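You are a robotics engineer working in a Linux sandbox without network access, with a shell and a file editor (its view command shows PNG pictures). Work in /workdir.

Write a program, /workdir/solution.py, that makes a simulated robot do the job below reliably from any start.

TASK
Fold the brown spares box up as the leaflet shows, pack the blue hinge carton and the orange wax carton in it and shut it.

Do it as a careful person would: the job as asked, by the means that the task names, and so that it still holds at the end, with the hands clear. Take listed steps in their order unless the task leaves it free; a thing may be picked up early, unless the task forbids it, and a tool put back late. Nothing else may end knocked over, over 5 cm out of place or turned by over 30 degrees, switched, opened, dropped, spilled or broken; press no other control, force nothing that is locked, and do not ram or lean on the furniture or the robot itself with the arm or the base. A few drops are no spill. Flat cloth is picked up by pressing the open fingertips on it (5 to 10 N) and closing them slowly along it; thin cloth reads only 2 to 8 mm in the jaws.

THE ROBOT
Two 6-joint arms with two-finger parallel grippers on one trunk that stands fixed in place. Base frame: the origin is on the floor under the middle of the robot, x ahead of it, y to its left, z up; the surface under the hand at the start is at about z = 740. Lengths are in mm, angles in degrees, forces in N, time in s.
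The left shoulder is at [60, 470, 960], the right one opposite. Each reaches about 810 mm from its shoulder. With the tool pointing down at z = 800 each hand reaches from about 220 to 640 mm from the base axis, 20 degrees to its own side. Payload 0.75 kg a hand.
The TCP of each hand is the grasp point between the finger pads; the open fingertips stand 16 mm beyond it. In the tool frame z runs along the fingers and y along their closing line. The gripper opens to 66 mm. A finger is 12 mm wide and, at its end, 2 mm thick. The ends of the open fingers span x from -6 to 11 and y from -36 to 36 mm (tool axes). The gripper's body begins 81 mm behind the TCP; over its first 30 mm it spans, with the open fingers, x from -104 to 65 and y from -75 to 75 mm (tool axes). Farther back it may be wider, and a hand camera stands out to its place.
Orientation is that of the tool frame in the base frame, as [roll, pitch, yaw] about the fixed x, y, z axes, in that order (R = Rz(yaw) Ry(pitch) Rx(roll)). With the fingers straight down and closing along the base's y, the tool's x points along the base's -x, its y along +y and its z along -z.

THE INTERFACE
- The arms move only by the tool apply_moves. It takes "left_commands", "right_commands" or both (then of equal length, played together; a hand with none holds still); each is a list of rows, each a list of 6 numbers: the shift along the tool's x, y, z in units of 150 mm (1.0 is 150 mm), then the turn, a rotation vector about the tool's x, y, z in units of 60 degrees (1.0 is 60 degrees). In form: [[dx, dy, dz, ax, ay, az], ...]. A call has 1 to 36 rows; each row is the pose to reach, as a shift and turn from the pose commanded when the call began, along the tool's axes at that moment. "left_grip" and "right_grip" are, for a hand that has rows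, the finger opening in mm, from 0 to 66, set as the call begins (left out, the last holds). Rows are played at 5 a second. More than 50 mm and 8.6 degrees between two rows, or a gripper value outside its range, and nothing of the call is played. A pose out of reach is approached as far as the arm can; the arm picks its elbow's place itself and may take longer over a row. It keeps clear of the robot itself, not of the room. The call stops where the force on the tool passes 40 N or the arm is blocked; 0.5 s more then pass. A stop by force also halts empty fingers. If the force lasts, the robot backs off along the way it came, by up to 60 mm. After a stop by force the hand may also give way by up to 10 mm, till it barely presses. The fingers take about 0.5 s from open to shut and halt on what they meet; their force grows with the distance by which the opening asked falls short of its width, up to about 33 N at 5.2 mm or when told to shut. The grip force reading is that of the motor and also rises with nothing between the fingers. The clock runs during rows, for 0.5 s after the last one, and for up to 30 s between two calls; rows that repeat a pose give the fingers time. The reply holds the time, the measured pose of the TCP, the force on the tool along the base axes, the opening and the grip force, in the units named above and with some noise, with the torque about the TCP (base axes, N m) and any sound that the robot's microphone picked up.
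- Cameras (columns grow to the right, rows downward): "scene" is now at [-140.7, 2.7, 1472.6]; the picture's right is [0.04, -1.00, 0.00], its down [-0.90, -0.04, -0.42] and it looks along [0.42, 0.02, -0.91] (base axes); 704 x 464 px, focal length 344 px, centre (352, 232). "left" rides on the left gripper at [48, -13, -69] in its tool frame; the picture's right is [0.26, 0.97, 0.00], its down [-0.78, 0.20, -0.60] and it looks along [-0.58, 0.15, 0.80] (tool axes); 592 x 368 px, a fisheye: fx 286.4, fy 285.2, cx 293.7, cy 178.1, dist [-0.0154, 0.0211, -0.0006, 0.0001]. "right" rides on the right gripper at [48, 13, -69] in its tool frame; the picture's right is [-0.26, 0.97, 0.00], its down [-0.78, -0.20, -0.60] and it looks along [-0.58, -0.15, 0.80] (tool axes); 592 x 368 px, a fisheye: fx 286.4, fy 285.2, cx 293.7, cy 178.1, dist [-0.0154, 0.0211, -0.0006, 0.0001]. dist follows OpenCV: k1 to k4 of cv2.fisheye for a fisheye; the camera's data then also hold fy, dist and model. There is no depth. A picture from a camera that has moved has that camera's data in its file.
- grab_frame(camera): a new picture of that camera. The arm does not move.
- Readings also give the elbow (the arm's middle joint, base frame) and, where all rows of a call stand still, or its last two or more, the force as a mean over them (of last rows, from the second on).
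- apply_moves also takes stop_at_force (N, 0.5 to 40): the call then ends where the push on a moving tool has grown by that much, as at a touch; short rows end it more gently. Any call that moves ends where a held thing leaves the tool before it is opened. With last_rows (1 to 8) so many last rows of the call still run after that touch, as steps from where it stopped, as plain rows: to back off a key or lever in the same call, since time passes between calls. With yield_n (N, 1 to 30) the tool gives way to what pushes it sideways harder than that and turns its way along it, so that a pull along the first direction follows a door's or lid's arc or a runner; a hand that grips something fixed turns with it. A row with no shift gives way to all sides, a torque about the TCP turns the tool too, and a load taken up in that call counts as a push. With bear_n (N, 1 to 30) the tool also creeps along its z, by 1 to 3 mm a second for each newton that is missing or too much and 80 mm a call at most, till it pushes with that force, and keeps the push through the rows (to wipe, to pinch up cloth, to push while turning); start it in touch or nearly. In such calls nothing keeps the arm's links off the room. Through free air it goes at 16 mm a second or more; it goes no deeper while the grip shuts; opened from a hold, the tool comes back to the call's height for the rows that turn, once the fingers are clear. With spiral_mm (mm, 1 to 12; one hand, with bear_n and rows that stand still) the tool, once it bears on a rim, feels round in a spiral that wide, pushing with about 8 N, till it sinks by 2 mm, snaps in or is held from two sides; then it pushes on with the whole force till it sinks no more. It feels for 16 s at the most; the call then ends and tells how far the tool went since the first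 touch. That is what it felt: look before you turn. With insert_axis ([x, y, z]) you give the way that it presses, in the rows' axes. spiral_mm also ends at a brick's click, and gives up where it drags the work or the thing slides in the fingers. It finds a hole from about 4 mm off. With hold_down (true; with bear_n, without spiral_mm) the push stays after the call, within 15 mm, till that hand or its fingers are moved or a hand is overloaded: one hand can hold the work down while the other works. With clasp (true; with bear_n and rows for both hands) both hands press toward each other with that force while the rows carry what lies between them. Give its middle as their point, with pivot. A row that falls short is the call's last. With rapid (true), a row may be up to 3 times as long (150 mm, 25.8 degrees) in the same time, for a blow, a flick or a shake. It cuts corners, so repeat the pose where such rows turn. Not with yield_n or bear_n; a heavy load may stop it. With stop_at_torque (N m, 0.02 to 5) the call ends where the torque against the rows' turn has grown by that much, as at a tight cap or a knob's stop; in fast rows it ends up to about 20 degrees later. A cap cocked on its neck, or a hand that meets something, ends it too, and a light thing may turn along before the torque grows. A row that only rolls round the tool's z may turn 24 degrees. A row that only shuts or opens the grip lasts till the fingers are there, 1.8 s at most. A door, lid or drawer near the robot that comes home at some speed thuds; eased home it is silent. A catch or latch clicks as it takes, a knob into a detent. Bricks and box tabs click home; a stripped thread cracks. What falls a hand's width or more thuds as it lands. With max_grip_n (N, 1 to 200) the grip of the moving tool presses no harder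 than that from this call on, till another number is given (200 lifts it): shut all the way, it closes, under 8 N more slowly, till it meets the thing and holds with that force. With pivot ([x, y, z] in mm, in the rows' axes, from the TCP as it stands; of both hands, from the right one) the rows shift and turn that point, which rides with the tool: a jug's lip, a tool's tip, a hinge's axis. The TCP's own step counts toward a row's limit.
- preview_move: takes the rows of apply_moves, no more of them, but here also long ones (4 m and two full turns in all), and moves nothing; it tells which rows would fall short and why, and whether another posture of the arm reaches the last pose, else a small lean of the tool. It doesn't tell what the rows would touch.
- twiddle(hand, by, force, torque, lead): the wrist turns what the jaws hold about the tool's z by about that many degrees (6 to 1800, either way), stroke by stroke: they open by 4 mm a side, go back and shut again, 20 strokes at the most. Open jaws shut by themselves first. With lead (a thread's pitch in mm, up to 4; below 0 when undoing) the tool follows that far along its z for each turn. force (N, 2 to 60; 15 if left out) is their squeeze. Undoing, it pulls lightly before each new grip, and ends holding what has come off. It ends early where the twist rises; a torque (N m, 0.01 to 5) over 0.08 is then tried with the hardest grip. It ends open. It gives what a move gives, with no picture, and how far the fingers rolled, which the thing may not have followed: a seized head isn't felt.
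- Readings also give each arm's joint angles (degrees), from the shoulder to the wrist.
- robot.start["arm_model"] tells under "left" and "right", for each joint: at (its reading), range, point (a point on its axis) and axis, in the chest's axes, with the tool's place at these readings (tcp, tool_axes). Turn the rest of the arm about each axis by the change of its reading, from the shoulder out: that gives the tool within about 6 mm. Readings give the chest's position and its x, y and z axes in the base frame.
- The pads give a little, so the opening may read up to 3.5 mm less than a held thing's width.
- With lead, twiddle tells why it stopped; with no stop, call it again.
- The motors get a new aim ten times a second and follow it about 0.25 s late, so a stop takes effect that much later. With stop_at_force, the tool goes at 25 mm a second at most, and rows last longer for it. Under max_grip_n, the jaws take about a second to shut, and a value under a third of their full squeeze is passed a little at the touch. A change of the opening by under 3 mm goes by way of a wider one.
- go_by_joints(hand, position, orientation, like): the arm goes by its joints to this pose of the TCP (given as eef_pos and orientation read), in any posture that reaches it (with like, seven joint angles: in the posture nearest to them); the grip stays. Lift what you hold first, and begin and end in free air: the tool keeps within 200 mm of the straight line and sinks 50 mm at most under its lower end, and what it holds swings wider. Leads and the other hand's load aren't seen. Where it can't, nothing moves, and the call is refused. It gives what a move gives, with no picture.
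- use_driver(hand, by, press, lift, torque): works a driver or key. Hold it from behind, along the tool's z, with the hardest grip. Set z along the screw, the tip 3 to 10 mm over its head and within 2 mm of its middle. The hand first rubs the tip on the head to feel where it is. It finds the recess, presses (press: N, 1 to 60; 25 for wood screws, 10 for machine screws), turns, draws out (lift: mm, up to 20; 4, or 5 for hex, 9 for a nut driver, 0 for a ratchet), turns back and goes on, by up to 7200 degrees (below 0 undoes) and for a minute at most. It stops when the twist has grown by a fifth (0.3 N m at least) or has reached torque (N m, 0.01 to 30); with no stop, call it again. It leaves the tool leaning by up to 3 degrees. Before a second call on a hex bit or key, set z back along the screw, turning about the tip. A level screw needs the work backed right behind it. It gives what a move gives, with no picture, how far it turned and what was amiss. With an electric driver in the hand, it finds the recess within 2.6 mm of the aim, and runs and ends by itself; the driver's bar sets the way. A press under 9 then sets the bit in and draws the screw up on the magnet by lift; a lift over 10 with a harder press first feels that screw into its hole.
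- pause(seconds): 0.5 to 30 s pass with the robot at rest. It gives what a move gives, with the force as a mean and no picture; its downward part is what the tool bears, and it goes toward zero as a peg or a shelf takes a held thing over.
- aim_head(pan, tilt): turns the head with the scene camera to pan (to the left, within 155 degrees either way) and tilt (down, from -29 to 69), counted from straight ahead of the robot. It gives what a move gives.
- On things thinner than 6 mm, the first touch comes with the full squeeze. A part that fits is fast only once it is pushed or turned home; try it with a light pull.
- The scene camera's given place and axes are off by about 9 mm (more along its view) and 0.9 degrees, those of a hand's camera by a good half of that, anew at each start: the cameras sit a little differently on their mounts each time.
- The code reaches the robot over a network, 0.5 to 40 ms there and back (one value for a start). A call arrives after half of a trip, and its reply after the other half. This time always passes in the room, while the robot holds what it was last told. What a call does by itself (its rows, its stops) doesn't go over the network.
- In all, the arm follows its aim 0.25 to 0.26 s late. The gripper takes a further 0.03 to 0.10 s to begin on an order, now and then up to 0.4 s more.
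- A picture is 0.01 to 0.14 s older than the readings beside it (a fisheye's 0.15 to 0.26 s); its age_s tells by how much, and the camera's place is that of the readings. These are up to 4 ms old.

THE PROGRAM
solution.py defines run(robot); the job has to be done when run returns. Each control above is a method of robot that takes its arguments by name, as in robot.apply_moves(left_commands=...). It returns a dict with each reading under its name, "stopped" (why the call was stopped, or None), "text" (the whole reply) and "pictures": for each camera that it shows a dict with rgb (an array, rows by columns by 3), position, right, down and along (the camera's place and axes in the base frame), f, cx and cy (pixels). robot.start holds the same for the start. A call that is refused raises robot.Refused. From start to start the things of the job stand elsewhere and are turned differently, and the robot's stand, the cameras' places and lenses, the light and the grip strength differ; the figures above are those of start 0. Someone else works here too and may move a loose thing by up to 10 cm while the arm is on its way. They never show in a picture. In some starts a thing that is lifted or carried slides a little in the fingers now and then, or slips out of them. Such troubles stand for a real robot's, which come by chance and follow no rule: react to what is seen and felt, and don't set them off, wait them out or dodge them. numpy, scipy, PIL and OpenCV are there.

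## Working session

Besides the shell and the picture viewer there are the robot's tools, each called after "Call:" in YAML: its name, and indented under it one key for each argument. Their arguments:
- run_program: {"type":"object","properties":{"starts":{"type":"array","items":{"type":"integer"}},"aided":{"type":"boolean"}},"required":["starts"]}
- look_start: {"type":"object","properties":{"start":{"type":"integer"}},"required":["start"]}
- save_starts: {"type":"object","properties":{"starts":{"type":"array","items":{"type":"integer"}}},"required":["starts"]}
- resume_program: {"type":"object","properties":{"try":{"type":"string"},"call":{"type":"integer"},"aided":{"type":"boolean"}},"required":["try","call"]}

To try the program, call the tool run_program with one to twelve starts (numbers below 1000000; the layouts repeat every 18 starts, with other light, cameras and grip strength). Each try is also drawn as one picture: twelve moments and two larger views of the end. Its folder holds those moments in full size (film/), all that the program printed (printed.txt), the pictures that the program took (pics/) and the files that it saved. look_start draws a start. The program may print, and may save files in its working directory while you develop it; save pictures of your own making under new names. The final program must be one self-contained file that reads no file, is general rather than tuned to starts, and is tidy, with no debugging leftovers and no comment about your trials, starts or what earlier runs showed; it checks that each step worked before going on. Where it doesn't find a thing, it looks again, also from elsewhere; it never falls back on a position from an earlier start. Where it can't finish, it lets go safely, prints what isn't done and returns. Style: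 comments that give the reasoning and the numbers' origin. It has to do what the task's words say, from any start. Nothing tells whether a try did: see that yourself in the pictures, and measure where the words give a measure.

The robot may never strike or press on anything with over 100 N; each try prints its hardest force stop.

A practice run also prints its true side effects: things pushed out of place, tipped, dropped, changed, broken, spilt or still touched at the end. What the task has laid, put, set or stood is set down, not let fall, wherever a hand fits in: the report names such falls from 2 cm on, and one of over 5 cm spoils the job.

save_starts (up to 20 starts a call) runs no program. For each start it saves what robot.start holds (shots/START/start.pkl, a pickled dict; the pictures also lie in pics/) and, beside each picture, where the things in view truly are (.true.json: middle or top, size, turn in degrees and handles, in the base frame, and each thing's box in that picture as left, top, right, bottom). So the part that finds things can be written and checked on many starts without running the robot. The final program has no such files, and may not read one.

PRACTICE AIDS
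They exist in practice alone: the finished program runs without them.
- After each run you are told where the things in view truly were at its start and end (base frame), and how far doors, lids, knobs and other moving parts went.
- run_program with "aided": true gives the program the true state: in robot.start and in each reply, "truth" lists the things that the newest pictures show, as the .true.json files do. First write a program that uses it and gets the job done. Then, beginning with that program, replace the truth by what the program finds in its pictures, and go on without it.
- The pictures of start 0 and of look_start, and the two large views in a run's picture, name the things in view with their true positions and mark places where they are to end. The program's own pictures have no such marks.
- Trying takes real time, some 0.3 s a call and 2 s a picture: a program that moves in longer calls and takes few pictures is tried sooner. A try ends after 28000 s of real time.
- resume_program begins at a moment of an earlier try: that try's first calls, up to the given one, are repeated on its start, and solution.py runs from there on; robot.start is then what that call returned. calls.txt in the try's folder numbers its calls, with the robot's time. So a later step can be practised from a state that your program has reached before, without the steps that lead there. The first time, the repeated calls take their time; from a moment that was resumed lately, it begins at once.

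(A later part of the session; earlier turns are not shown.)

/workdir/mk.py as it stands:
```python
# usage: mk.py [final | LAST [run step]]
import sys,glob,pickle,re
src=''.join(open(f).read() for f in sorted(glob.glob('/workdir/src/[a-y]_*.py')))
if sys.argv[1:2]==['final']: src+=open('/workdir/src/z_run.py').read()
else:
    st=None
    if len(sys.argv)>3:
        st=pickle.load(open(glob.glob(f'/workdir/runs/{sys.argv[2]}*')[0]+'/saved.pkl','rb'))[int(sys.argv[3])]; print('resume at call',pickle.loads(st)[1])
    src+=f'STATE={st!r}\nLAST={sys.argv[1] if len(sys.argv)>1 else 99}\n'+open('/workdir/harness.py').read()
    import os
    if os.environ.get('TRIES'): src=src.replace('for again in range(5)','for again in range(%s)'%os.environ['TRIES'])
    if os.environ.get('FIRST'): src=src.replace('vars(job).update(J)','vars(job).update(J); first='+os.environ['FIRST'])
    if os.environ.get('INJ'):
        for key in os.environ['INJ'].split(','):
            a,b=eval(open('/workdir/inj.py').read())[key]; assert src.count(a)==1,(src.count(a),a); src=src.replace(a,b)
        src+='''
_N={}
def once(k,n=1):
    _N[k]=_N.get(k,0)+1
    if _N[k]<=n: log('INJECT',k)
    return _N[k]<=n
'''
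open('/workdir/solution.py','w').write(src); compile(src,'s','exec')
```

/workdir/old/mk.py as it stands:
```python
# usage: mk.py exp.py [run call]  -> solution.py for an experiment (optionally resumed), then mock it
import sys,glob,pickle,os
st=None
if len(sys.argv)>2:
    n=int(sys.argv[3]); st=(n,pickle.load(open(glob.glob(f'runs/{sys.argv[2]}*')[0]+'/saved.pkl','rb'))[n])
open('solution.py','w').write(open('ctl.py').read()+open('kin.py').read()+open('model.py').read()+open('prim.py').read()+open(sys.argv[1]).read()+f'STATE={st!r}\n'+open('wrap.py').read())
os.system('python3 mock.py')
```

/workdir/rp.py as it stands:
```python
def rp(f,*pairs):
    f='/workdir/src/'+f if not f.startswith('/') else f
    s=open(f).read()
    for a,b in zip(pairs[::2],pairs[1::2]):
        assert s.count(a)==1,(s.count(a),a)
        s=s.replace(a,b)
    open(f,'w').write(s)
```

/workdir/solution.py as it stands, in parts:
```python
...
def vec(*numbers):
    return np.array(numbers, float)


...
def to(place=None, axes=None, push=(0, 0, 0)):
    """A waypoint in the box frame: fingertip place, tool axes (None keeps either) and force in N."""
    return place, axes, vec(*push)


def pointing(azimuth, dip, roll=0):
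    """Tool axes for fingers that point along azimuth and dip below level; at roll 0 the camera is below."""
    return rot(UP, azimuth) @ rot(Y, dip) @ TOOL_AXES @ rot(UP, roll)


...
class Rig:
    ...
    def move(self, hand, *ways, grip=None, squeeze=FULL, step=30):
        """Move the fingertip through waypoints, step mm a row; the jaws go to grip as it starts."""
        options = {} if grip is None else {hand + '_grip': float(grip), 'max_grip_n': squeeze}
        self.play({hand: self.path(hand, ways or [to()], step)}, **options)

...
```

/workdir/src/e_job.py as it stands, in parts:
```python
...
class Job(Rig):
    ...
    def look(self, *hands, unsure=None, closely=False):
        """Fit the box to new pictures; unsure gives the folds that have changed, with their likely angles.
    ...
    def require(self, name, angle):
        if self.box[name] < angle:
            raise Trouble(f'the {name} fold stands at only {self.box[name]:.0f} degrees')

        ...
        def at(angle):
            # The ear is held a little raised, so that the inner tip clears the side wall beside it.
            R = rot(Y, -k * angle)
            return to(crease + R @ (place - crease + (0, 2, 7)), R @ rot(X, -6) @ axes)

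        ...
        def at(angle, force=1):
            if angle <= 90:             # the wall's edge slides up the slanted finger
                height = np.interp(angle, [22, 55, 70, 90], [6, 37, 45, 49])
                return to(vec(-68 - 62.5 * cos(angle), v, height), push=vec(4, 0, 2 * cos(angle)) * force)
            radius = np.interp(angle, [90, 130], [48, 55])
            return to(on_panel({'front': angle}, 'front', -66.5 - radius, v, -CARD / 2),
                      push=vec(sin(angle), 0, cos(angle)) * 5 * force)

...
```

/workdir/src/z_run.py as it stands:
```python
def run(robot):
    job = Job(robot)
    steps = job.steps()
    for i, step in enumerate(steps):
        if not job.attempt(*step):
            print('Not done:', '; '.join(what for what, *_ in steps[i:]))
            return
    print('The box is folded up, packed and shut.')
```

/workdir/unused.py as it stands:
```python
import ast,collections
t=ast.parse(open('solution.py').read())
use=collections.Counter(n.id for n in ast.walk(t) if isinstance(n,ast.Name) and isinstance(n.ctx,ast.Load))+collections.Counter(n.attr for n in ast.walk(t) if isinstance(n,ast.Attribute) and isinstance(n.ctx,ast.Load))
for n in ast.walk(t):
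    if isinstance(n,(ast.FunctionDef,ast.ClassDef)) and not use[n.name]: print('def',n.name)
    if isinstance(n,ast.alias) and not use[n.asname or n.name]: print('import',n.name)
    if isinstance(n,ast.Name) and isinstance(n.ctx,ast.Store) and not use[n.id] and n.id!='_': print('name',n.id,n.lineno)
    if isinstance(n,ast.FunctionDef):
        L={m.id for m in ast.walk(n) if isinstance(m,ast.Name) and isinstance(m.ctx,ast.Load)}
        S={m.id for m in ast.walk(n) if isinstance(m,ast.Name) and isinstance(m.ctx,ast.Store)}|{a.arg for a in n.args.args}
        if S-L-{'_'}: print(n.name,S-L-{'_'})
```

Call:
run_program:
  starts: [70,78]
  aided: true

```text
start 70: the program ran to its end; ended at 358 s after 187 calls; force stops 0; side effects: none; picture: runs/110_start70/film.png
truly, at the start (base frame, mm): brown spares box middle [320.0, -149.0, 741.0], turned -121.0 degrees; blue hinge carton middle [265.0, 294.0, 749.0], turned -10.0 degrees; brown spares box inside top [324.0, -151.0, 743.0], turned -121.0 degrees; orange wax carton middle [408.0, -461.0, 749.0], turned -1.0 degrees; brown spares box right back ear middle [333.0, -314.0, 741.0], turned to 0.0 degrees (shut 90.0, open 0.0); brown spares box right lid wing middle [425.0, -354.0, 741.0], turned to 0.0 degrees (shut 90.0, open 0.0); brown spares box left front ear middle [308.0, 16.0, 741.0], turned to -0.0 degrees (shut 90.0, open 0.0); brown spares box right wall top middle [229.0, -298.0, 741.0], turned to 0.0 degrees (shut 90.0, open 0.0); brown spares box right outer wall middle [247.0, -269.0, 741.0], turned to 0.0 degrees (shut 90.0, open 0.0); brown spares box right inner wall middle [211.0, -328.0, 741.0], turned to 0.0 degrees (shut 90.0, open 0.0); brown spares box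 back wall middle [404.0, -200.0, 741.0], turned to -0.0 degrees (shut 90.0, open 0.0); brown spares box left outer wall middle [393.0, -29.0, 741.0], turned to 0.0 degrees (shut 90.0, open 0.0); brown spares box lid middle [486.0, -250.0, 741.0], turned to -0.0 degrees (shut 90.0, open 0.0); brown spares box left wall top middle [411.0, 0.0, 741.0], turned to 0.0 degrees (shut 90.0, open 0.0); brown spares box left inner wall middle [429.0, 30.0, 741.0], turned to 0.0 degrees (shut 90.0, open 0.0); brown spares box front wall middle [237.0, -98.0, 741.0], turned to 0.0 degrees (shut 90.0, open 0.0)
truly, at the end (base frame, mm): brown spares box middle [346.0, 30.0, 741.0], turned -69.0 degrees; blue hinge carton middle [328.0, 439.0, 749.0], turned -90.0 degrees; brown spares box inside top [349.0, 31.0, 743.0], turned -69.0 degrees; orange wax carton middle [291.0, -289.0, 749.0], turned 90.0 degrees; brown spares box left inner wall middle [270.0, 225.0, 742.0], turned to 0.5 degrees (shut 90.0, open 0.0); brown spares box left lid wing middle [357.0, 164.0, 871.0], turned to -0.0 degrees (shut 90.0, open 0.0); brown spares box left wall top middle [282.0, 193.0, 742.0], turned to -0.5 degrees (shut 90.0, open 0.0); brown spares box left back ear middle [377.0, 180.0, 773.0], turned to -38.6 degrees (shut 90.0, open 0.0); brown spares box left outer wall middle [295.0, 160.0, 742.0], turned to 0.0 degrees (shut 90.0, open 0.0); brown spares box left front ear middle [221.0, 120.0, 772.0], turned to -34.8 degrees (shut 90.0, open 0.0); brown spares box lid middle [401.0, 51.0, 869.0], turned to -0.0 degrees (shut 90.0, open 0.0); brown spares box back wall middle [406.0, 53.0, 773.0], turned to 93.2 degrees (shut 90.0, open 0.0); brown spares box right front ear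 middle [314.0, -121.0, 772.0], turned to -34.7 degrees (shut 90.0, open 0.0); brown spares box front wall middle [284.0, 6.0, 773.0], turned to 90.2 degrees (shut 90.0, open 0.0); brown spares box right inner wall middle [421.0, -165.0, 743.0], turned to 0.2 degrees (shut 90.0, open 0.0); brown spares box tuck flap middle [396.0, 49.0, 962.0], turned to -0.0 degrees (shut 90.0, open 0.0)
truly, parts that move: brown spares box right back ear turns from 90 (shut) to 0 (open) degrees: 0 at the start, -69.2 to 32.1 on the way, -38.6 at the end; brown spares box right lid wing turns from 90 (shut) to 0 (open) degrees: 0 at the start, -10.6 to 13.5 on the way, 1.4 at the end; brown spares box left front ear turns from 90 (shut) to 0 (open) degrees: -0 at the start, -63.6 to 0.7 on the way, -34.8 at the end; brown spares box right wall top turns from 90 (shut) to 0 (open) degrees: 0 at the start, -0.2 to 1.2 on the way, 0.8 at the end; brown spares box right outer wall turns from 90 (shut) to 0 (open) degrees: 0 at the start, -2 to 0.5 on the way, 0.5 at the end; brown spares box right inner wall turns from 90 (shut) to 0 (open) degrees: 0 at the start, 0 to 0.2 on the way, 0.2 at the end; brown spares box back wall turns from 90 (shut) to 0 (open) degrees: -0 at the start, -0.6 to 159.3 on the way, 93.2 at the end; brown spares box left outer wall turns from 90 (shut) to 0 (open) degrees: 0 at the start, -2.9 to 1.9 on the way, 0 at the end

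start 78: the program ran to its end; ended at 398 s after 222 calls; force stops 0; side effects: none; picture: runs/110_start78/film.png
truly, at the start (base frame, mm): brown spares box middle [348.0, 142.0, 741.0], turned -58.0 degrees; blue hinge carton middle [399.0, 430.0, 749.0], turned 151.0 degrees; brown spares box inside top [351.0, 144.0, 743.0], turned -58.0 degrees; orange wax carton middle [399.0, -250.0, 749.0], turned 51.0 degrees; brown spares box right front ear middle [338.0, -24.0, 741.0], turned to -0.0 degrees (shut 90.0, open 0.0); brown spares box left back ear middle [358.0, 308.0, 741.0], turned to 0.0 degrees (shut 90.0, open 0.0); brown spares box front wall middle [265.0, 90.0, 741.0], turned to 0.0 degrees (shut 90.0, open 0.0); brown spares box left lid wing middle [449.0, 349.0, 741.0], turned to 0.0 degrees (shut 90.0, open 0.0); brown spares box right outer wall middle [423.0, 24.0, 741.0], turned to 0.0 degrees (shut 90.0, open 0.0); brown spares box right wall top middle [442.0, -6.0, 741.0], turned to 0.0 degrees (shut 90.0, open 0.0); brown spares box right inner wall middle [460.0, -35.0, 741.0], turned to 0.0 degrees (shut 90.0, open 0.0); brown spares box left inner wall middle [236.0, 319.0, 741.0], turned to 0.0 degrees (shut 90.0, open 0.0); brown spares box left wall top middle [255.0, 290.0, 741.0], turned to 0.0 degrees (shut 90.0, open 0.0); brown spares box left outer wall middle [273.0, 260.0, 741.0], turned to 0.0 degrees (shut 90.0, open 0.0); brown spares box back wall middle [431.0, 194.0, 741.0], turned to -0.0 degrees (shut 90.0, open 0.0); brown spares box lid middle [512.0, 246.0, 741.0], turned to -0.0 degrees (shut 90.0, open 0.0)
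truly, at the end (base frame, mm): brown spares box middle [345.0, 19.0, 741.0], turned -77.0 degrees; blue hinge carton middle [325.0, 437.0, 749.0], turned 89.0 degrees; brown spares box inside top [349.0, 20.0, 743.0], turned -77.0 degrees; orange wax carton middle [289.0, -289.0, 749.0], turned 90.0 degrees; brown spares box left inner wall middle [296.0, 222.0, 742.0], turned to 0.6 degrees (shut 90.0, open 0.0); brown spares box left wall top middle [304.0, 189.0, 742.0], turned to -0.7 degrees (shut 90.0, open 0.0); brown spares box left lid wing middle [376.0, 150.0, 871.0], turned to 0.3 degrees (shut 90.0, open 0.0); brown spares box left outer wall middle [312.0, 155.0, 742.0], turned to 0.1 degrees (shut 90.0, open 0.0); brown spares box left back ear middle [399.0, 162.0, 772.0], turned to -44.2 degrees (shut 90.0, open 0.0); brown spares box left front ear middle [240.0, 131.0, 771.0], turned to -13.6 degrees (shut 90.0, open 0.0); brown spares box lid middle [405.0, 33.0, 869.0], turned to 0.9 degrees (shut 90.0, open 0.0); brown spares box right inner wall middle [394.0, -185.0, 743.0], turned to 0.8 degrees (shut 90.0, open 0.0); brown spares box right lid wing middle [434.0, -84.0, 871.0], turned to -3.5 degrees (shut 90.0, open 0.0); brown spares box back wall middle [408.0, 34.0, 773.0], turned to 91.7 degrees (shut 90.0, open 0.0); brown spares box right front ear middle [305.0, -129.0, 771.0], turned to -8.0 degrees (shut 90.0, open 0.0); brown spares box right wall top middle [386.0, -151.0, 742.0], turned to 0.9 degrees (shut 90.0, open 0.0)
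truly, parts that move: brown spares box right front ear turns from 90 (shut) to 0 (open) degrees: -0 at the start, -46.8 to 32.3 on the way, -8 at the end; brown spares box left back ear turns from 90 (shut) to 0 (open) degrees: 0 at the start, -77.7 to 32 on the way, -44.2 at the end; brown spares box front wall turns from 90 (shut) to 0 (open) degrees: 0 at the start, -1.2 to 147.5 on the way, 85.6 at the end; brown spares box left lid wing turns from 90 (shut) to 0 (open) degrees: 0 at the start, 0 to 0.4 on the way, 0.3 at the end; brown spares box right outer wall turns from 90 (shut) to 0 (open) degrees: 0 at the start, -2.1 to 0.7 on the way, 0 at the end; brown spares box right wall top turns from 90 (shut) to 0 (open) degrees: 0 at the start, 0 to 1.5 on the way, 0.9 at the end; brown spares box right inner wall turns from 90 (shut) to 0 (open) degrees: 0 at the start, 0 to 0.8 on the way, 0.8 at the end; brown spares box left inner wall turns from 90 (shut) to 0 (open) degrees: 0 at the start, 0 to 0.9 on the way, 0.6 at the end
```

```bash
cd /workdir; sed -n '/STEP 2 /,/STEP 3 /p' runs/110_start78/log.txt | tail -14 | cut -c1-150; for r in 70 78; do sed -n '/STEP 6/,/STEP 7/p' runs/110_start$r/log.txt | cut -c1-150 | head -20; done
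```

```text
LOOK1 #107 [347.6 144.7  32.6] err [-0.1  2.1  0.4] lbe=13/10
#108 take_ear:10 L[96 137 4] e[-0.9  1.4 -1.4] F[0 -1 5] w66.0/0 |
#109 take_ear:11 L[96 137 3] e[-0.8  1.4 -2.1] F[2 -3 6] w54.3/25 |
#110 drag:8 L[47 11 6] e[ 0.7  1.1 -0.8] F[-3 11 3] w54.3/25 | x=315 y=22 yaw=12
#111~press:5 R[35 -32 74] e[-0.8  2.2  0. ] F[-9 -7 4] w0.0/19 |
#112 press:10 R[30 -8 5] e[-0.2  2.4  1.6] F[2 -1 24] w0.0/18 | lbe=12
#113 fetch_blank:6 L[98 137 5] e[ 1.7  0.9 -1.9] F[1 -4 0] w66.0/0 |
#114 fetch_blank:7 L[97 181 7] e[-0.1  0.4  0.2] F[7 -9 -6] w66.0/0 |
#115 fetch_blank:8 L[98 180 67] e[ 1.3 -0.8 -0.2] F[0 0 -7] w66.0/0 |
#116~stand_by:7 L[90 252 190] e[1.1 0.3 0.4] F[9 -5 -1] w66.0/0 |
#117 let_go:9 R[37 -34 74] e[ 1.4  0.8 -0.1] F[12 8 -8] w0.0/19 |
#118~stand_by:7 R[-30 -316 188] e[ 0.8 -0.2 -1.9] F[10 2 -3] w66.0/0 |
LOOK2 #120 [316.8  23.9  12.6] err [0.8 0.9 0.4]
STEP 3 start the back wall after call 120 t=190
STEP 6 fold up the front wall after call 144 t=235
#145 press:10 L[11 62 3] e[ 0.2 -1.7  0.1] F[-2 6 22] w0.0/16 |
#146~fold_front:16 R[-127 -43 72] e[ 1.  -0.9  0.5] F[10 7 -6] w66.1/0 |
#147 fold_front:17 R[-129 -43 10] e[-0.9 -0.7  2.4] F[-8 -8 10] w65.7/0 | y=20
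#148 fold_front:18 R[-67 -42 49] e[ 1.1 -0.3 -0. ] F[-15 -7 3] w66.1/0 | x=352 front=90
LOOK6 #151 [351.   21.2  14.1] err [-1.6  1.2  0. ] front=85/90
#152 fold_front:24 R[-69 -84 44] e[3.4 3.5 3.9] F[-6 -2 -1] w66.1/0 | x=359 yaw=18 front=87 rfe=-44
#153 fold_front:25 R[-63 -48 49] e[ 5.  -5.7 -0.4] F[-14 -8 2] w66.1/0 | rfe=-20
#154 fold_front:27 R[-28 -44 38] e[ 0.4 -2.1 -3.3] F[-15 -7 6] w66.1/0 | front=135
#155 fold_front:27 R[-20 -43 29] e[-3.1 -1.4  2.9] F[-17 -11 16] w66.1/0 | lfe=-41 front=151 rfe=-42
#157 fold_front:29 R[-100 -72 91] e[-0.3 -0.1  1.4] F[8 6 -7] w66.1/0 | lfe=-35 front=93 rfe=-35
#158~stand_by:7 R[-77 -303 190] e[ 0.4 -1.1 -0.3] F[10 1 -2] w66.1/0 |
LOOK7 #161 [359.   21.8  17.7] err [-0.8  1.2 -0. ] front=90/93 lfe=-33/-35 rfe=-33/-35
STEP 7 fold up the back wall after call 161 t=279
STEP 6 fold up the front wall after call 167 t=262
#168 press:10 L[9 64 4] e[-0.1 -1.9  0.9] F[-5 7 21] w0.0/18 |
#169~fold_front:16 R[-128 -42 71] e[-0.3 -0.1 -0.6] F[9 7 -7] w66.0/0 |
#170 fold_front:17 R[-128 -41 7] e[-0.6  0.5 -0.2] F[-7 -6 7] w65.8/0 |
#171 fold_front:18 R[-66 -43 50] e[ 2.2 -0.6  0.6] F[-14 -6 4] w66.0/0 | x=355 yaw=15 front=88
LOOK9 #174 [353.5  19.4  15.3] err [-1.3  0.8  0. ] front=90/89
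#175 fold_front:24 R[-67 -84 45] e[5.4 3.8 5.4] F[-3 -2 0] w66.0/0 | x=364 yaw=20 rfe=-47 front=83
#176 fold_front:25 R[-62 -48 47] e[ 6.1 -6.3 -2.4] F[-13 -7 3] w66.0/0 | rfe=13
#177 fold_front:27 R[-26 -43 40] e[ 2.5 -1.  -1.3] F[-13 -6 6] w66.0/0 | x=366 yaw=21 rfe=1 front=127
#178 fold_front:27 R[-16 -42 30] e[1.1 0.1 4.1] F[-16 -9 16] w66.0/0 | rfe=-22 front=145 lfe=-21
#180 fold_front:29 R[-100 -71 89] e[ 0.2  0.7 -0.7] F[9 7 -6] w66.0/0 | rfe=-8 front=88 lfe=-14
#181~stand_by:7 R[-85 -297 189] e[-0.2  0.4 -0.7] F[10 1 -3] w66.0/0 |
LOOK10 #184 [364.7  20.8  21.3] err [-1.3  0.8  0.1] front=88/88 lfe=-15/-14 rfe=-9/-8
STEP 7 fold up the back wall after call 184 t=307
```

```bash
cd /workdir && python3 - <<'E'
from rp import rp
rp('e_job.py',
'''        self.look(hand, unsure={'front': 85})       # the sliding edge may drag the blank along
        self.require('front', 55)
''','',
'''        place = vec(-67, -88, 40)
        self.move(hand, to(place, pointing(70, 78), 3 * X), *[to(place - 5 * X, pointing(-8, 78), 4 * X)] * 6)
        self.move(hand, to(place, pointing(70, 78), 3 * X), to(at(90)[0], pointing(90, 58), 3 * X))
''','''        at_end = to(vec(-70, -86, 34), pointing(70, 80), 2 * X)
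        self.move(hand, at_end, *[to(vec(-74, -86, 30), pointing(3, 84), 2 * X)] * 6)
        self.move(hand, at_end, to(at(90)[0], pointing(90, 58), 2 * X))
        self.look(hand, unsure={'front': 88, 'right front ear': -12})       # the blank may have been dragged along
        self.require('front', 55)
''')
E
python3 mock.py 8 14 2>&1 | grep -i "fetch\|fold_front\|layout\|error\|trying"; python3 mk.py 8; grep -n "^STATE\|^LAST" solution.py | cut -c1-40
```

```text
layout 14 173 calls 42 pics 361 s
1769:STATE=None
1770:LAST=8
```

Call:
run_program:
  starts: [70,78,68,60]
  aided: true

```text
start 70: the program ran to its end; ended at 364 s after 190 calls; force stops 0; side effects: none; picture: runs/111_start70/film.png
truly, at the start (base frame, mm): brown spares box middle [320.0, -149.0, 741.0], turned -121.0 degrees; blue hinge carton middle [265.0, 294.0, 749.0], turned -10.0 degrees; brown spares box inside top [324.0, -151.0, 743.0], turned -121.0 degrees; orange wax carton middle [408.0, -461.0, 749.0], turned -1.0 degrees; brown spares box right back ear middle [333.0, -314.0, 741.0], turned to 0.0 degrees (shut 90.0, open 0.0); brown spares box right lid wing middle [425.0, -354.0, 741.0], turned to 0.0 degrees (shut 90.0, open 0.0); brown spares box left front ear middle [308.0, 16.0, 741.0], turned to -0.0 degrees (shut 90.0, open 0.0); brown spares box right wall top middle [229.0, -298.0, 741.0], turned to 0.0 degrees (shut 90.0, open 0.0); brown spares box right outer wall middle [247.0, -269.0, 741.0], turned to 0.0 degrees (shut 90.0, open 0.0); brown spares box right inner wall middle [211.0, -328.0, 741.0], turned to 0.0 degrees (shut 90.0, open 0.0); brown spares box back wall middle [404.0, -200.0, 741.0], turned to -0.0 degrees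 (shut 90.0, open 0.0); brown spares box left outer wall middle [393.0, -29.0, 741.0], turned to 0.0 degrees (shut 90.0, open 0.0); brown spares box lid middle [486.0, -250.0, 741.0], turned to -0.0 degrees (shut 90.0, open 0.0); brown spares box left wall top middle [411.0, 0.0, 741.0], turned to 0.0 degrees (shut 90.0, open 0.0); brown spares box left inner wall middle [429.0, 30.0, 741.0], turned to 0.0 degrees (shut 90.0, open 0.0); brown spares box front wall middle [237.0, -98.0, 741.0], turned to 0.0 degrees (shut 90.0, open 0.0)
truly, at the end (base frame, mm): brown spares box middle [345.0, 26.0, 741.0], turned -67.0 degrees; blue hinge carton middle [329.0, 438.0, 749.0], turned -90.0 degrees; brown spares box inside top [349.0, 28.0, 743.0], turned -67.0 degrees; orange wax carton middle [291.0, -288.0, 749.0], turned 91.0 degrees; brown spares box left inner wall middle [265.0, 219.0, 742.0], turned to 0.7 degrees (shut 90.0, open 0.0); brown spares box left lid wing middle [354.0, 160.0, 871.0], turned to 0.0 degrees (shut 90.0, open 0.0); brown spares box left wall top middle [278.0, 188.0, 742.0], turned to -0.6 degrees (shut 90.0, open 0.0); brown spares box left back ear middle [373.0, 177.0, 773.0], turned to -37.9 degrees (shut 90.0, open 0.0); brown spares box left outer wall middle [292.0, 155.0, 742.0], turned to 0.1 degrees (shut 90.0, open 0.0); brown spares box left front ear middle [220.0, 115.0, 772.0], turned to -32.3 degrees (shut 90.0, open 0.0); brown spares box lid middle [400.0, 49.0, 869.0], turned to -0.1 degrees (shut 90.0, open 0.0); brown spares box back wall middle [405.0, 51.0, 773.0], turned to 93.2 degrees (shut 90.0, open 0.0); brown spares box right front ear middle [320.0, -126.0, 772.0], turned to -32.2 degrees (shut 90.0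, open 0.0); brown spares box right inner wall middle [426.0, -167.0, 743.0], turned to 0.8 degrees (shut 90.0, open 0.0); brown spares box front wall middle [284.0, 1.0, 773.0], turned to 91.0 degrees (shut 90.0, open 0.0); brown spares box tuck flap middle [396.0, 47.0, 962.0], turned to -0.0 degrees (shut 90.0, open 0.0)
truly, parts that move: brown spares box right back ear turns from 90 (shut) to 0 (open) degrees: 0 at the start, -68.3 to 32.1 on the way, -37.9 at the end; brown spares box right lid wing turns from 90 (shut) to 0 (open) degrees: 0 at the start, -12.4 to 13.6 on the way, 1.4 at the end; brown spares box left front ear turns from 90 (shut) to 0 (open) degrees: -0 at the start, -59.7 to 0.8 on the way, -32.3 at the end; brown spares box right wall top turns from 90 (shut) to 0 (open) degrees: 0 at the start, -0.1 to 1.7 on the way, 0.8 at the end; brown spares box right outer wall turns from 90 (shut) to 0 (open) degrees: 0 at the start, -3 to 0.5 on the way, 0.5 at the end; brown spares box right inner wall turns from 90 (shut) to 0 (open) degrees: 0 at the start, 0 to 0.9 on the way, 0.8 at the end; brown spares box back wall turns from 90 (shut) to 0 (open) degrees: -0 at the start, -0.4 to 159.1 on the way, 93.2 at the end; brown spares box left outer wall turns from 90 (shut) to 0 (open) degrees: 0 at the start, -3 to 1.8 on the way, 0.1 at the end

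start 78: the program ran to its end; ended at 429 s after 245 calls; force stops 0; side effects: none; picture: runs/111_start78/film.png
truly, at the start (base frame, mm): brown spares box middle [348.0, 142.0, 741.0], turned -58.0 degrees; blue hinge carton middle [399.0, 430.0, 749.0], turned 151.0 degrees; brown spares box inside top [351.0, 144.0, 743.0], turned -58.0 degrees; orange wax carton middle [399.0, -250.0, 749.0], turned 51.0 degrees; brown spares box right front ear middle [338.0, -24.0, 741.0], turned to -0.0 degrees (shut 90.0, open 0.0); brown spares box left back ear middle [358.0, 308.0, 741.0], turned to 0.0 degrees (shut 90.0, open 0.0); brown spares box front wall middle [265.0, 90.0, 741.0], turned to 0.0 degrees (shut 90.0, open 0.0); brown spares box left lid wing middle [449.0, 349.0, 741.0], turned to 0.0 degrees (shut 90.0, open 0.0); brown spares box right outer wall middle [423.0, 24.0, 741.0], turned to 0.0 degrees (shut 90.0, open 0.0); brown spares box right wall top middle [442.0, -6.0, 741.0], turned to 0.0 degrees (shut 90.0, open 0.0); brown spares box right inner wall middle [460.0, -35.0, 741.0], turned to 0.0 degrees (shut 90.0, open 0.0); brown spares box left inner wall middle [236.0, 319.0, 741.0], turned to 0.0 degrees (shut 90.0, open 0.0); brown spares box left wall top middle [255.0, 290.0, 741.0], turned to 0.0 degrees (shut 90.0, open 0.0); brown spares box left outer wall middle [273.0, 260.0, 741.0], turned to 0.0 degrees (shut 90.0, open 0.0); brown spares box back wall middle [431.0, 194.0, 741.0], turned to -0.0 degrees (shut 90.0, open 0.0); brown spares box lid middle [512.0, 246.0, 741.0], turned to -0.0 degrees (shut 90.0, open 0.0)
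truly, at the end (base frame, mm): brown spares box middle [343.0, 18.0, 741.0], turned -77.0 degrees; blue hinge carton middle [324.0, 437.0, 749.0], turned 89.0 degrees; brown spares box inside top [347.0, 19.0, 743.0], turned -77.0 degrees; orange wax carton middle [287.0, -288.0, 749.0], turned 90.0 degrees; brown spares box left inner wall middle [294.0, 221.0, 741.0], turned to 0.6 degrees (shut 90.0, open 0.0); brown spares box left wall top middle [302.0, 188.0, 742.0], turned to -0.7 degrees (shut 90.0, open 0.0); brown spares box left lid wing middle [375.0, 149.0, 871.0], turned to 0.1 degrees (shut 90.0, open 0.0); brown spares box left outer wall middle [310.0, 154.0, 742.0], turned to 0.1 degrees (shut 90.0, open 0.0); brown spares box left back ear middle [397.0, 161.0, 772.0], turned to -44.0 degrees (shut 90.0, open 0.0); brown spares box left front ear middle [232.0, 127.0, 771.0], turned to -27.4 degrees (shut 90.0, open 0.0); brown spares box right inner wall middle [392.0, -186.0, 742.0], turned to 0.6 degrees (shut 90.0, open 0.0); brown spares box lid middle [403.0, 32.0, 869.0], turned to 0.3 degrees (shut 90.0, open 0.0); brown spares box right lid wing middle [432.0, -85.0, 871.0], turned to -2.9 degrees (shut 90.0, open 0.0); brown spares box back wall middle [406.0, 33.0, 773.0], turned to 92.0 degrees (shut 90.0, open 0.0); brown spares box right front ear middle [294.0, -129.0, 771.0], turned to -27.4 degrees (shut 90.0, open 0.0); brown spares box right wall top middle [384.0, -152.0, 742.0], turned to 1.0 degrees (shut 90.0, open 0.0)
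truly, parts that move: brown spares box right front ear turns from 90 (shut) to 0 (open) degrees: -0 at the start, -52.3 to 32.4 on the way, -27.4 at the end; brown spares box left back ear turns from 90 (shut) to 0 (open) degrees: 0 at the start, -77.5 to 32.1 on the way, -44 at the end; brown spares box front wall turns from 90 (shut) to 0 (open) degrees: 0 at the start, -1.5 to 153.1 on the way, 86.4 at the end; brown spares box left lid wing turns from 90 (shut) to 0 (open) degrees: 0 at the start, 0 to 0.5 on the way, 0.1 at the end; brown spares box right outer wall turns from 90 (shut) to 0 (open) degrees: 0 at the start, -2.1 to 0.3 on the way, 0 at the end; brown spares box right wall top turns from 90 (shut) to 0 (open) degrees: 0 at the start, 0 to 1.3 on the way, 1 at the end; brown spares box right inner wall turns from 90 (shut) to 0 (open) degrees: 0 at the start, 0 to 0.6 on the way, 0.6 at the end; brown spares box left inner wall turns from 90 (shut) to 0 (open) degrees: 0 at the start, 0 to 0.9 on the way, 0.6 at the end
Trying to move the cartons aside: the orange wax carton is not in the jaws

start 68: the program ran to its end; ended at 368 s after 200 calls; force stops 1, the hardest at 40 N; side effects: none; picture: runs/111_start68/film.png
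truly, at the start (base frame, mm): brown spares box middle [295.0, 38.0, 741.0], turned -115.0 degrees; blue hinge carton middle [473.0, 330.0, 749.0], turned 97.0 degrees; brown spares box inside top [299.0, 36.0, 743.0], turned -115.0 degrees; orange wax carton middle [275.0, -303.0, 749.0], turned -147.0 degrees; brown spares box right back ear middle [326.0, -125.0, 741.0], turned to 0.0 degrees (shut 90.0, open 0.0); brown spares box right outer wall middle [236.0, -89.0, 741.0], turned to 0.0 degrees (shut 90.0, open 0.0); brown spares box right lid wing middle [422.0, -154.0, 741.0], turned to 0.0 degrees (shut 90.0, open 0.0); brown spares box right wall top middle [222.0, -121.0, 741.0], turned to 0.0 degrees (shut 90.0, open 0.0); brown spares box right inner wall middle [207.0, -152.0, 741.0], turned to 0.0 degrees (shut 90.0, open 0.0); brown spares box back wall middle [384.0, -4.0, 741.0], turned to -0.0 degrees (shut 90.0, open 0.0); brown spares box left outer wall middle [354.0, 165.0, 741.0], turned to 0.0 degrees (shut 90.0, open 0.0); brown spares box left front ear middle [264.0, 201.0, 741.0], turned to -0.0 degrees (shut 90.0, open 0.0); brown spares box left wall top middle [368.0, 196.0, 741.0], turned to 0.0 degrees (shut 90.0, open 0.0); brown spares box left inner wall middle [383.0, 227.0, 741.0], turned to 0.0 degrees (shut 90.0, open 0.0); brown spares box lid middle [472.0, -44.0, 741.0], turned to -0.0 degrees (shut 90.0, open 0.0); brown spares box right front ear middle [151.0, -44.0, 741.0], turned to -0.0 degrees (shut 90.0, open 0.0)
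truly, at the end (base frame, mm): brown spares box middle [333.0, 14.0, 741.0], turned -74.0 degrees; blue hinge carton middle [329.0, 435.0, 749.0], turned 89.0 degrees; brown spares box inside top [337.0, 15.0, 743.0], turned -74.0 degrees; orange wax carton middle [282.0, -294.0, 749.0], turned -90.0 degrees; brown spares box left inner wall middle [275.0, 215.0, 742.0], turned to 0.5 degrees (shut 90.0, open 0.0); brown spares box left wall top middle [284.0, 182.0, 742.0], turned to -0.5 degrees (shut 90.0, open 0.0); brown spares box left lid wing middle [358.0, 147.0, 871.0], turned to 0.4 degrees (shut 90.0, open 0.0); brown spares box left back ear middle [377.0, 161.0, 772.0], turned to -36.7 degrees (shut 90.0, open 0.0); brown spares box left outer wall middle [294.0, 149.0, 742.0], turned to 0.0 degrees (shut 90.0, open 0.0); brown spares box left front ear middle [218.0, 117.0, 772.0], turned to -31.4 degrees (shut 90.0, open 0.0); brown spares box lid middle [391.0, 31.0, 869.0], turned to 0.1 degrees (shut 90.0, open 0.0); brown spares box back wall middle [395.0, 32.0, 773.0], turned to 92.5 degrees (shut 90.0, open 0.0); brown spares box right inner wall middle [391.0, -187.0, 743.0], turned to 0.2 degrees (shut 90.0, open 0.0); brown spares box right lid wing middle [424.0, -85.0, 871.0], turned to 1.5 degrees (shut 90.0, open 0.0); brown spares box right front ear middle [290.0, -134.0, 772.0], turned to -31.4 degrees (shut 90.0, open 0.0); brown spares box right wall top middle [381.0, -154.0, 742.0], turned to 0.9 degrees (shut 90.0, open 0.0)
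truly, parts that move: brown spares box right back ear turns from 90 (shut) to 0 (open) degrees: 0 at the start, -66.9 to 32.4 on the way, -36.7 at the end; brown spares box right outer wall turns from 90 (shut) to 0 (open) degrees: 0 at the start, -0.6 to 0.6 on the way, 0.5 at the end; brown spares box right lid wing turns from 90 (shut) to 0 (open) degrees: 0 at the start, -14.2 to 13.8 on the way, 1.5 at the end; brown spares box right wall top turns from 90 (shut) to 0 (open) degrees: 0 at the start, -0.1 to 1.2 on the way, 0.9 at the end; brown spares box right inner wall turns from 90 (shut) to 0 (open) degrees: 0 at the start, -0.1 to 0.2 on the way, 0.2 at the end; brown spares box back wall turns from 90 (shut) to 0 (open) degrees: -0 at the start, -0 to 158.7 on the way, 92.5 at the end; brown spares box left outer wall turns from 90 (shut) to 0 (open) degrees: 0 at the start, -3.2 to 1.8 on the way, 0 at the end; brown spares box left front ear turns from 90 (shut) to 0 (open) degrees: -0 at the start, -58.4 to 0.9 on the way, -31.4 at the end

start 60: the program ran to its end; ended at 403 s after 220 calls; force stops 0; side effects: none; picture: runs/111_start60/film.png
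truly, at the start (base frame, mm): brown spares box middle [348.0, 142.0, 741.0], turned -58.0 degrees; blue hinge carton middle [398.0, 430.0, 749.0], turned 151.0 degrees; brown spares box inside top [351.0, 144.0, 743.0], turned -58.0 degrees; orange wax carton middle [399.0, -249.0, 749.0], turned 51.0 degrees; brown spares box left back ear middle [358.0, 308.0, 741.0], turned to 0.0 degrees (shut 90.0, open 0.0); brown spares box left lid wing middle [449.0, 349.0, 741.0], turned to 0.0 degrees (shut 90.0, open 0.0); brown spares box left wall top middle [254.0, 290.0, 741.0], turned to 0.0 degrees (shut 90.0, open 0.0); brown spares box left outer wall middle [273.0, 260.0, 741.0], turned to 0.0 degrees (shut 90.0, open 0.0); brown spares box left inner wall middle [236.0, 319.0, 741.0], turned to 0.0 degrees (shut 90.0, open 0.0); brown spares box back wall middle [431.0, 195.0, 741.0], turned to -0.0 degrees (shut 90.0, open 0.0); brown spares box lid middle [512.0, 246.0, 741.0], turned to -0.0 degrees (shut 90.0, open 0.0); brown spares box left front ear middle [194.0, 204.0, 741.0], turned to -0.0 degrees (shut 90.0, open 0.0); brown spares box right front ear middle [338.0, -24.0, 741.0], turned to -0.0 degrees (shut 90.0, open 0.0); brown spares box tuck flap middle [591.0, 296.0, 741.0], turned to -0.0 degrees (shut 90.0, open 0.0); brown spares box front wall middle [265.0, 90.0, 741.0], turned to 0.0 degrees (shut 90.0, open 0.0); brown spares box right outer wall middle [423.0, 24.0, 741.0], turned to 0.0 degrees (shut 90.0, open 0.0)
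truly, at the end (base frame, mm): brown spares box middle [337.0, 17.0, 741.0], turned -74.0 degrees; blue hinge carton middle [326.0, 437.0, 749.0], turned 90.0 degrees; brown spares box inside top [341.0, 18.0, 743.0], turned -74.0 degrees; orange wax carton middle [287.0, -292.0, 749.0], turned 90.0 degrees; brown spares box left inner wall middle [281.0, 218.0, 742.0], turned to 0.4 degrees (shut 90.0, open 0.0); brown spares box left wall top middle [290.0, 185.0, 742.0], turned to -0.2 degrees (shut 90.0, open 0.0); brown spares box left lid wing middle [363.0, 149.0, 871.0], turned to 0.1 degrees (shut 90.0, open 0.0); brown spares box left back ear middle [384.0, 162.0, 772.0], turned to -40.4 degrees (shut 90.0, open 0.0); brown spares box left outer wall middle [299.0, 151.0, 742.0], turned to 0.0 degrees (shut 90.0, open 0.0); brown spares box left front ear middle [221.0, 119.0, 771.0], turned to -34.5 degrees (shut 90.0, open 0.0); brown spares box lid middle [395.0, 33.0, 869.0], turned to 1.0 degrees (shut 90.0, open 0.0); brown spares box right inner wall middle [393.0, -185.0, 743.0], turned to 0.8 degrees (shut 90.0, open 0.0); brown spares box back wall middle [400.0, 34.0, 773.0], turned to 92.3 degrees (shut 90.0, open 0.0); brown spares box right lid wing middle [428.0, -83.0, 871.0], turned to -2.3 degrees (shut 90.0, open 0.0); brown spares box right front ear middle [291.0, -131.0, 771.0], turned to -34.5 degrees (shut 90.0, open 0.0); brown spares box right wall top middle [384.0, -152.0, 742.0], turned to 0.9 degrees (shut 90.0, open 0.0)
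truly, parts that move: brown spares box left back ear turns from 90 (shut) to 0 (open) degrees: 0 at the start, -72.1 to 32.2 on the way, -40.4 at the end; brown spares box left lid wing turns from 90 (shut) to 0 (open) degrees: 0 at the start, 0 to 0.5 on the way, 0.1 at the end; brown spares box left wall top turns from 90 (shut) to 0 (open) degrees: 0 at the start, -0.8 to 0.5 on the way, -0.2 at the end; brown spares box left outer wall turns from 90 (shut) to 0 (open) degrees: 0 at the start, -1.9 to 1.7 on the way, 0 at the end; brown spares box left inner wall turns from 90 (shut) to 0 (open) degrees: 0 at the start, 0 to 1.2 on the way, 0.4 at the end; brown spares box back wall turns from 90 (shut) to 0 (open) degrees: -0 at the start, -0.2 to 160.3 on the way, 92.3 at the end; brown spares box lid turns from 90 (shut) to 0 (open) degrees: -0 at the start, -11 to 11.2 on the way, 1 at the end; brown spares box left front ear turns from 90 (shut) to 0 (open) degrees: -0 at the start, -63.1 to 0.9 on the way, -34.5 at the end
```

```bash
cd /workdir; for r in 70 78 68 60; do grep "fetch_blank" runs/111_start$r/log.txt | cut -c1-120; sed -n '/STEP 6/,/STEP 7/p' runs/111_start$r/log.txt | cut -c1-150 | sed -n '5,20p' | grep -v "stand_by\|STEP"; grep -c "clamp_front" runs/111_start$r/log.txt; done
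```

```text
#151 fold_front:18 R[-66 -42 49] e[ 2.1 -0.3  0.1] F[-15 -8 4] w66.1/0 | front=91
#152 fold_front:22 R[-76 -78 34] e[-2.   7.7  4.1] F[4 7 -4] w66.1/0 | x=356 y=21 yaw=16 front=84 rfe=-34
#153 fold_front:23 R[-64 -53 44] e[  4.  -11.4  -5.1] F[-13 -13 0] w66.1/0 | rfe=-14
LOOK6 #156 [354.7  22.2  16.5] err [-1.5  1.   0.2] front=81/84 rfe=-17/-14
#157 fold_front:27 R[-29 -42 39] e[-0.5  0.4 -2.4] F[-16 -6 7] w66.1/0 | x=361 yaw=19 front=135
#158 fold_front:27 R[-21 -41 29] e[-3.6  0.8  3.3] F[-21 -11 18] w66.1/0 | lfe=-39 front=150 rfe=-39
#160 fold_front:29 R[-99 -72 91] e[1.2 0.1 1.1] F[10 5 -7] w66.1/0 | lfe=-32 front=93 rfe=-32
LOOK7 #164 [360.7  23.6  18.8] err [-0.5  1.2  0.1] front=88/93 lfe=-31/-32 rfe=-30/-32
0
#136 fetch_blank:6 L[99 136 6] e[ 2.2  0.5 -1.7] F[2 -3 0] w66.0/0 |
#137 fetch_blank:7 L[97 181 6] e[ 0.8 -0.4 -1.4] F[8 -9 -6] w66.0/0 |
#138 fetch_blank:8 L[98 179 67] e[ 1.6 -1.7 -0.3] F[0 0 -8] w66.0/0 |
#194 fold_front:18 R[-66 -41 49] e[ 2.4  0.6 -0.2] F[-13 -6 3] w66.0/0 | x=353 yaw=15 front=89
#195 fold_front:22 R[-75 -80 34] e[-1.3  5.9  4.5] F[6 8 -4] w66.0/0 | x=358 y=16 yaw=18 rfe=-35 front=81
#196 fold_front:23 R[-64 -51 43] e[ 4.1 -9.1 -5.7] F[-12 -9 1] w66.0/0 | rfe=-15 front=83
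LOOK10 #199 [359.2  17.9  17.8] err [0.6 1.7 0.3] front=80/82 rfe=-16/-15
#200 fold_front:27 R[-29 -40 38] e[-0.3  1.6 -3.2] F[-14 -4 5] w66.0/0 | x=365 yaw=21 front=132
#201 fold_front:27 R[-20 -39 29] e[-2.7  2.6  3.1] F[-18 -8 17] w66.0/0 | rfe=-32 front=148 lfe=-31
#203 fold_front:29 R[-98 -72 89] e[ 2.3  0.  -0.8] F[9 5 -6] w66.0/0 | y=18 rfe=-28 front=91 lfe=-28
LOOK11 #207 [365.7  20.   20.6] err [ 0.7  2.2 -0.1] front=90/91 lfe=-32/-28 rfe=-27/-28
3
#145 fold_front:18 R[-67 -41 49] e[ 1.   0.6 -0.1] F[-15 -6 2] w66.1/0 | x=351 front=90
#146 fold_front:22 R[-75 -79 34] e[-1.4  6.6  3.9] F[6 9 -4] w66.1/0 | x=355 yaw=15 rfe=-33 front=86
#147 fold_front:23 R[-65 -46 47] e[ 2.8 -4.  -2.4] F[-14 -9 3] w66.1/0 | rfe=-14
LOOK6 #150 [356.4  19.5  15.7] err [1.4 6.7 0.7] front=89/87 rfe=-17/-14
#151 fold_front:27 R[-33 -40 37] e[-4.   1.5 -4.8] F[-18 -7 6] w66.1/0 | x=357 yaw=16 front=135
STOP 152 stopped in row 11 (left hand): the force on the tool passed its limit at 40 N (the reading
BYJ 152 left go_on
BYJ 153 right go_on
#155 fold_front:27 R[-21 -39 28] e[-3.4  2.9  1.7] F[-17 -8 16] w66.1/0 | x=360 yaw=17 lfe=-41 rfe=-41 front=151
#157 fold_front:29 R[-98 -73 91] e[ 2.2 -0.8  0.7] F[11 6 -7] w66.1/0 | lfe=-32 rfe=-32 front=92
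LOOK7 #161 [363.9  21.5  17.6] err [3.3 6.5 0.8] front=91/92 lfe=-35/-32 rfe=-31/-32
3
#111 fetch_blank:6 L[98 138 5] e[ 1.6  1.5 -2.2] F[3 -3 1] w66.0/0 |
#112 fetch_blank:7 L[98 182 7] e[ 1.8  0.9 -0.7] F[7 -9 -7] w66.0/0 |
#113 fetch_blank:8 L[100 181 67] e[ 3.  -0.5 -0.3] F[0 0 -8] w66.0/0 |
#169 fold_front:18 R[-66 -41 50] e[1.8 1.3 0.6] F[-14 -6 5] w66.0/0 | x=351 yaw=15 front=90
#170 fold_front:22 R[-75 -80 35] e[-1.4  6.   4.8] F[4 8 -4] w66.0/0 | x=355 yaw=18 rfe=-32 front=84
#171 fold_front:23 R[-65 -48 44] e[ 3.1 -5.9 -5. ] F[-8 -8 1] w66.0/0 | rfe=-13
LOOK9 #174 [355.2  21.9  17.3] err [0.4 3.7 0.1] front=86/86 rfe=-15/-13 rbe=19/12
#175 fold_front:27 R[-30 -43 37] e[-1.7 -0.5 -4.8] F[-16 -6 6] w66.0/0 | x=359 yaw=19 front=135
#176 fold_front:27 R[-22 -41 28] e[-4.5  1.   2. ] F[-18 -10 17] w66.0/0 | lfe=-37 rfe=-37 front=150
#178 fold_front:29 R[-100 -71 87] e[ 0.5  0.9 -3.4] F[9 6 -6] w66.0/0 | lfe=-35 rfe=-35 front=93
LOOK10 #182 [362.3  22.9  19.9] err [2.3 3.1 0.4] front=92/93 lfe=-36/-35 rfe=-34/-35 rbe=19/12
3
```

```bash
cd /workdir && python3 mk.py final && python3 unused.py; awk 'length>120' solution.py | head; wc -l solution.py; cp solution.py old/solution_112.py; cp -r src old/src_112; grep -n "^def \|^class " solution.py
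```

```text
def run
1776 solution.py
34:def vec(*numbers):
41:def sin(degrees):
45:def cos(degrees):
49:def unit(v):
53:def turn(rotation_vector):
58:def turn_vector(R):
62:def rot(axis, degrees):
66:def compose(a, b):
71:def relative(a, b):
76:def nudged(pose, change):
81:def between(a, b, t):
85:def steps_needed(a, b, mm, degrees):
90:def arc(start, end, step=12):
95:class Trouble(Exception):
107:def shoulder(hand):
111:def chain(hand, q):
126:def tool_pose(hand, q):
130:def joints_for(hand, pose, near=None):
149:def weight_torques(hand, q):
159:def arm_spheres(hand, q, opening):
181:def mirrored(half):
185:def blank_panels():
210:def outward_normals(outline):
220:def box_frame(box):
224:def panel_poses(folds, floor=(np.zeros(3), np.eye(3))):
234:def on_panel(folds, name, u, v, inward=0):
240:def depth_in(name, points):
248:def blank_marks():
274:class Shape:
308:def line_maps(rgb):
334:def map_numbers(kind, normals, twist=0):
341:def stated_pose(picture):
346:class View:
487:def search_place(views, box, reach, swing, panels=NAMES):
503:def search_fold(views, poses, box, name):
512:def adjust(views, build, spread, spans, start=None):
533:def camera_on_box(view, box, pose):
539:def refine(views, box, folds, spans):
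553:def fit_box(views, box, unsure):
565:def follow(views, expected, unsure):
589:def find_carton(view, name, box, base=TABLE):
648:def to(place=None, axes=None, push=(0, 0, 0)):
653:def pointing(azimuth, dip, roll=0):
658:class Arm:
710:class Rig:
865:def place_of(thing):
869:def distance(place, other):
874:def placed(box, place):
878:class Job(Rig):
1769:def run(robot):
```

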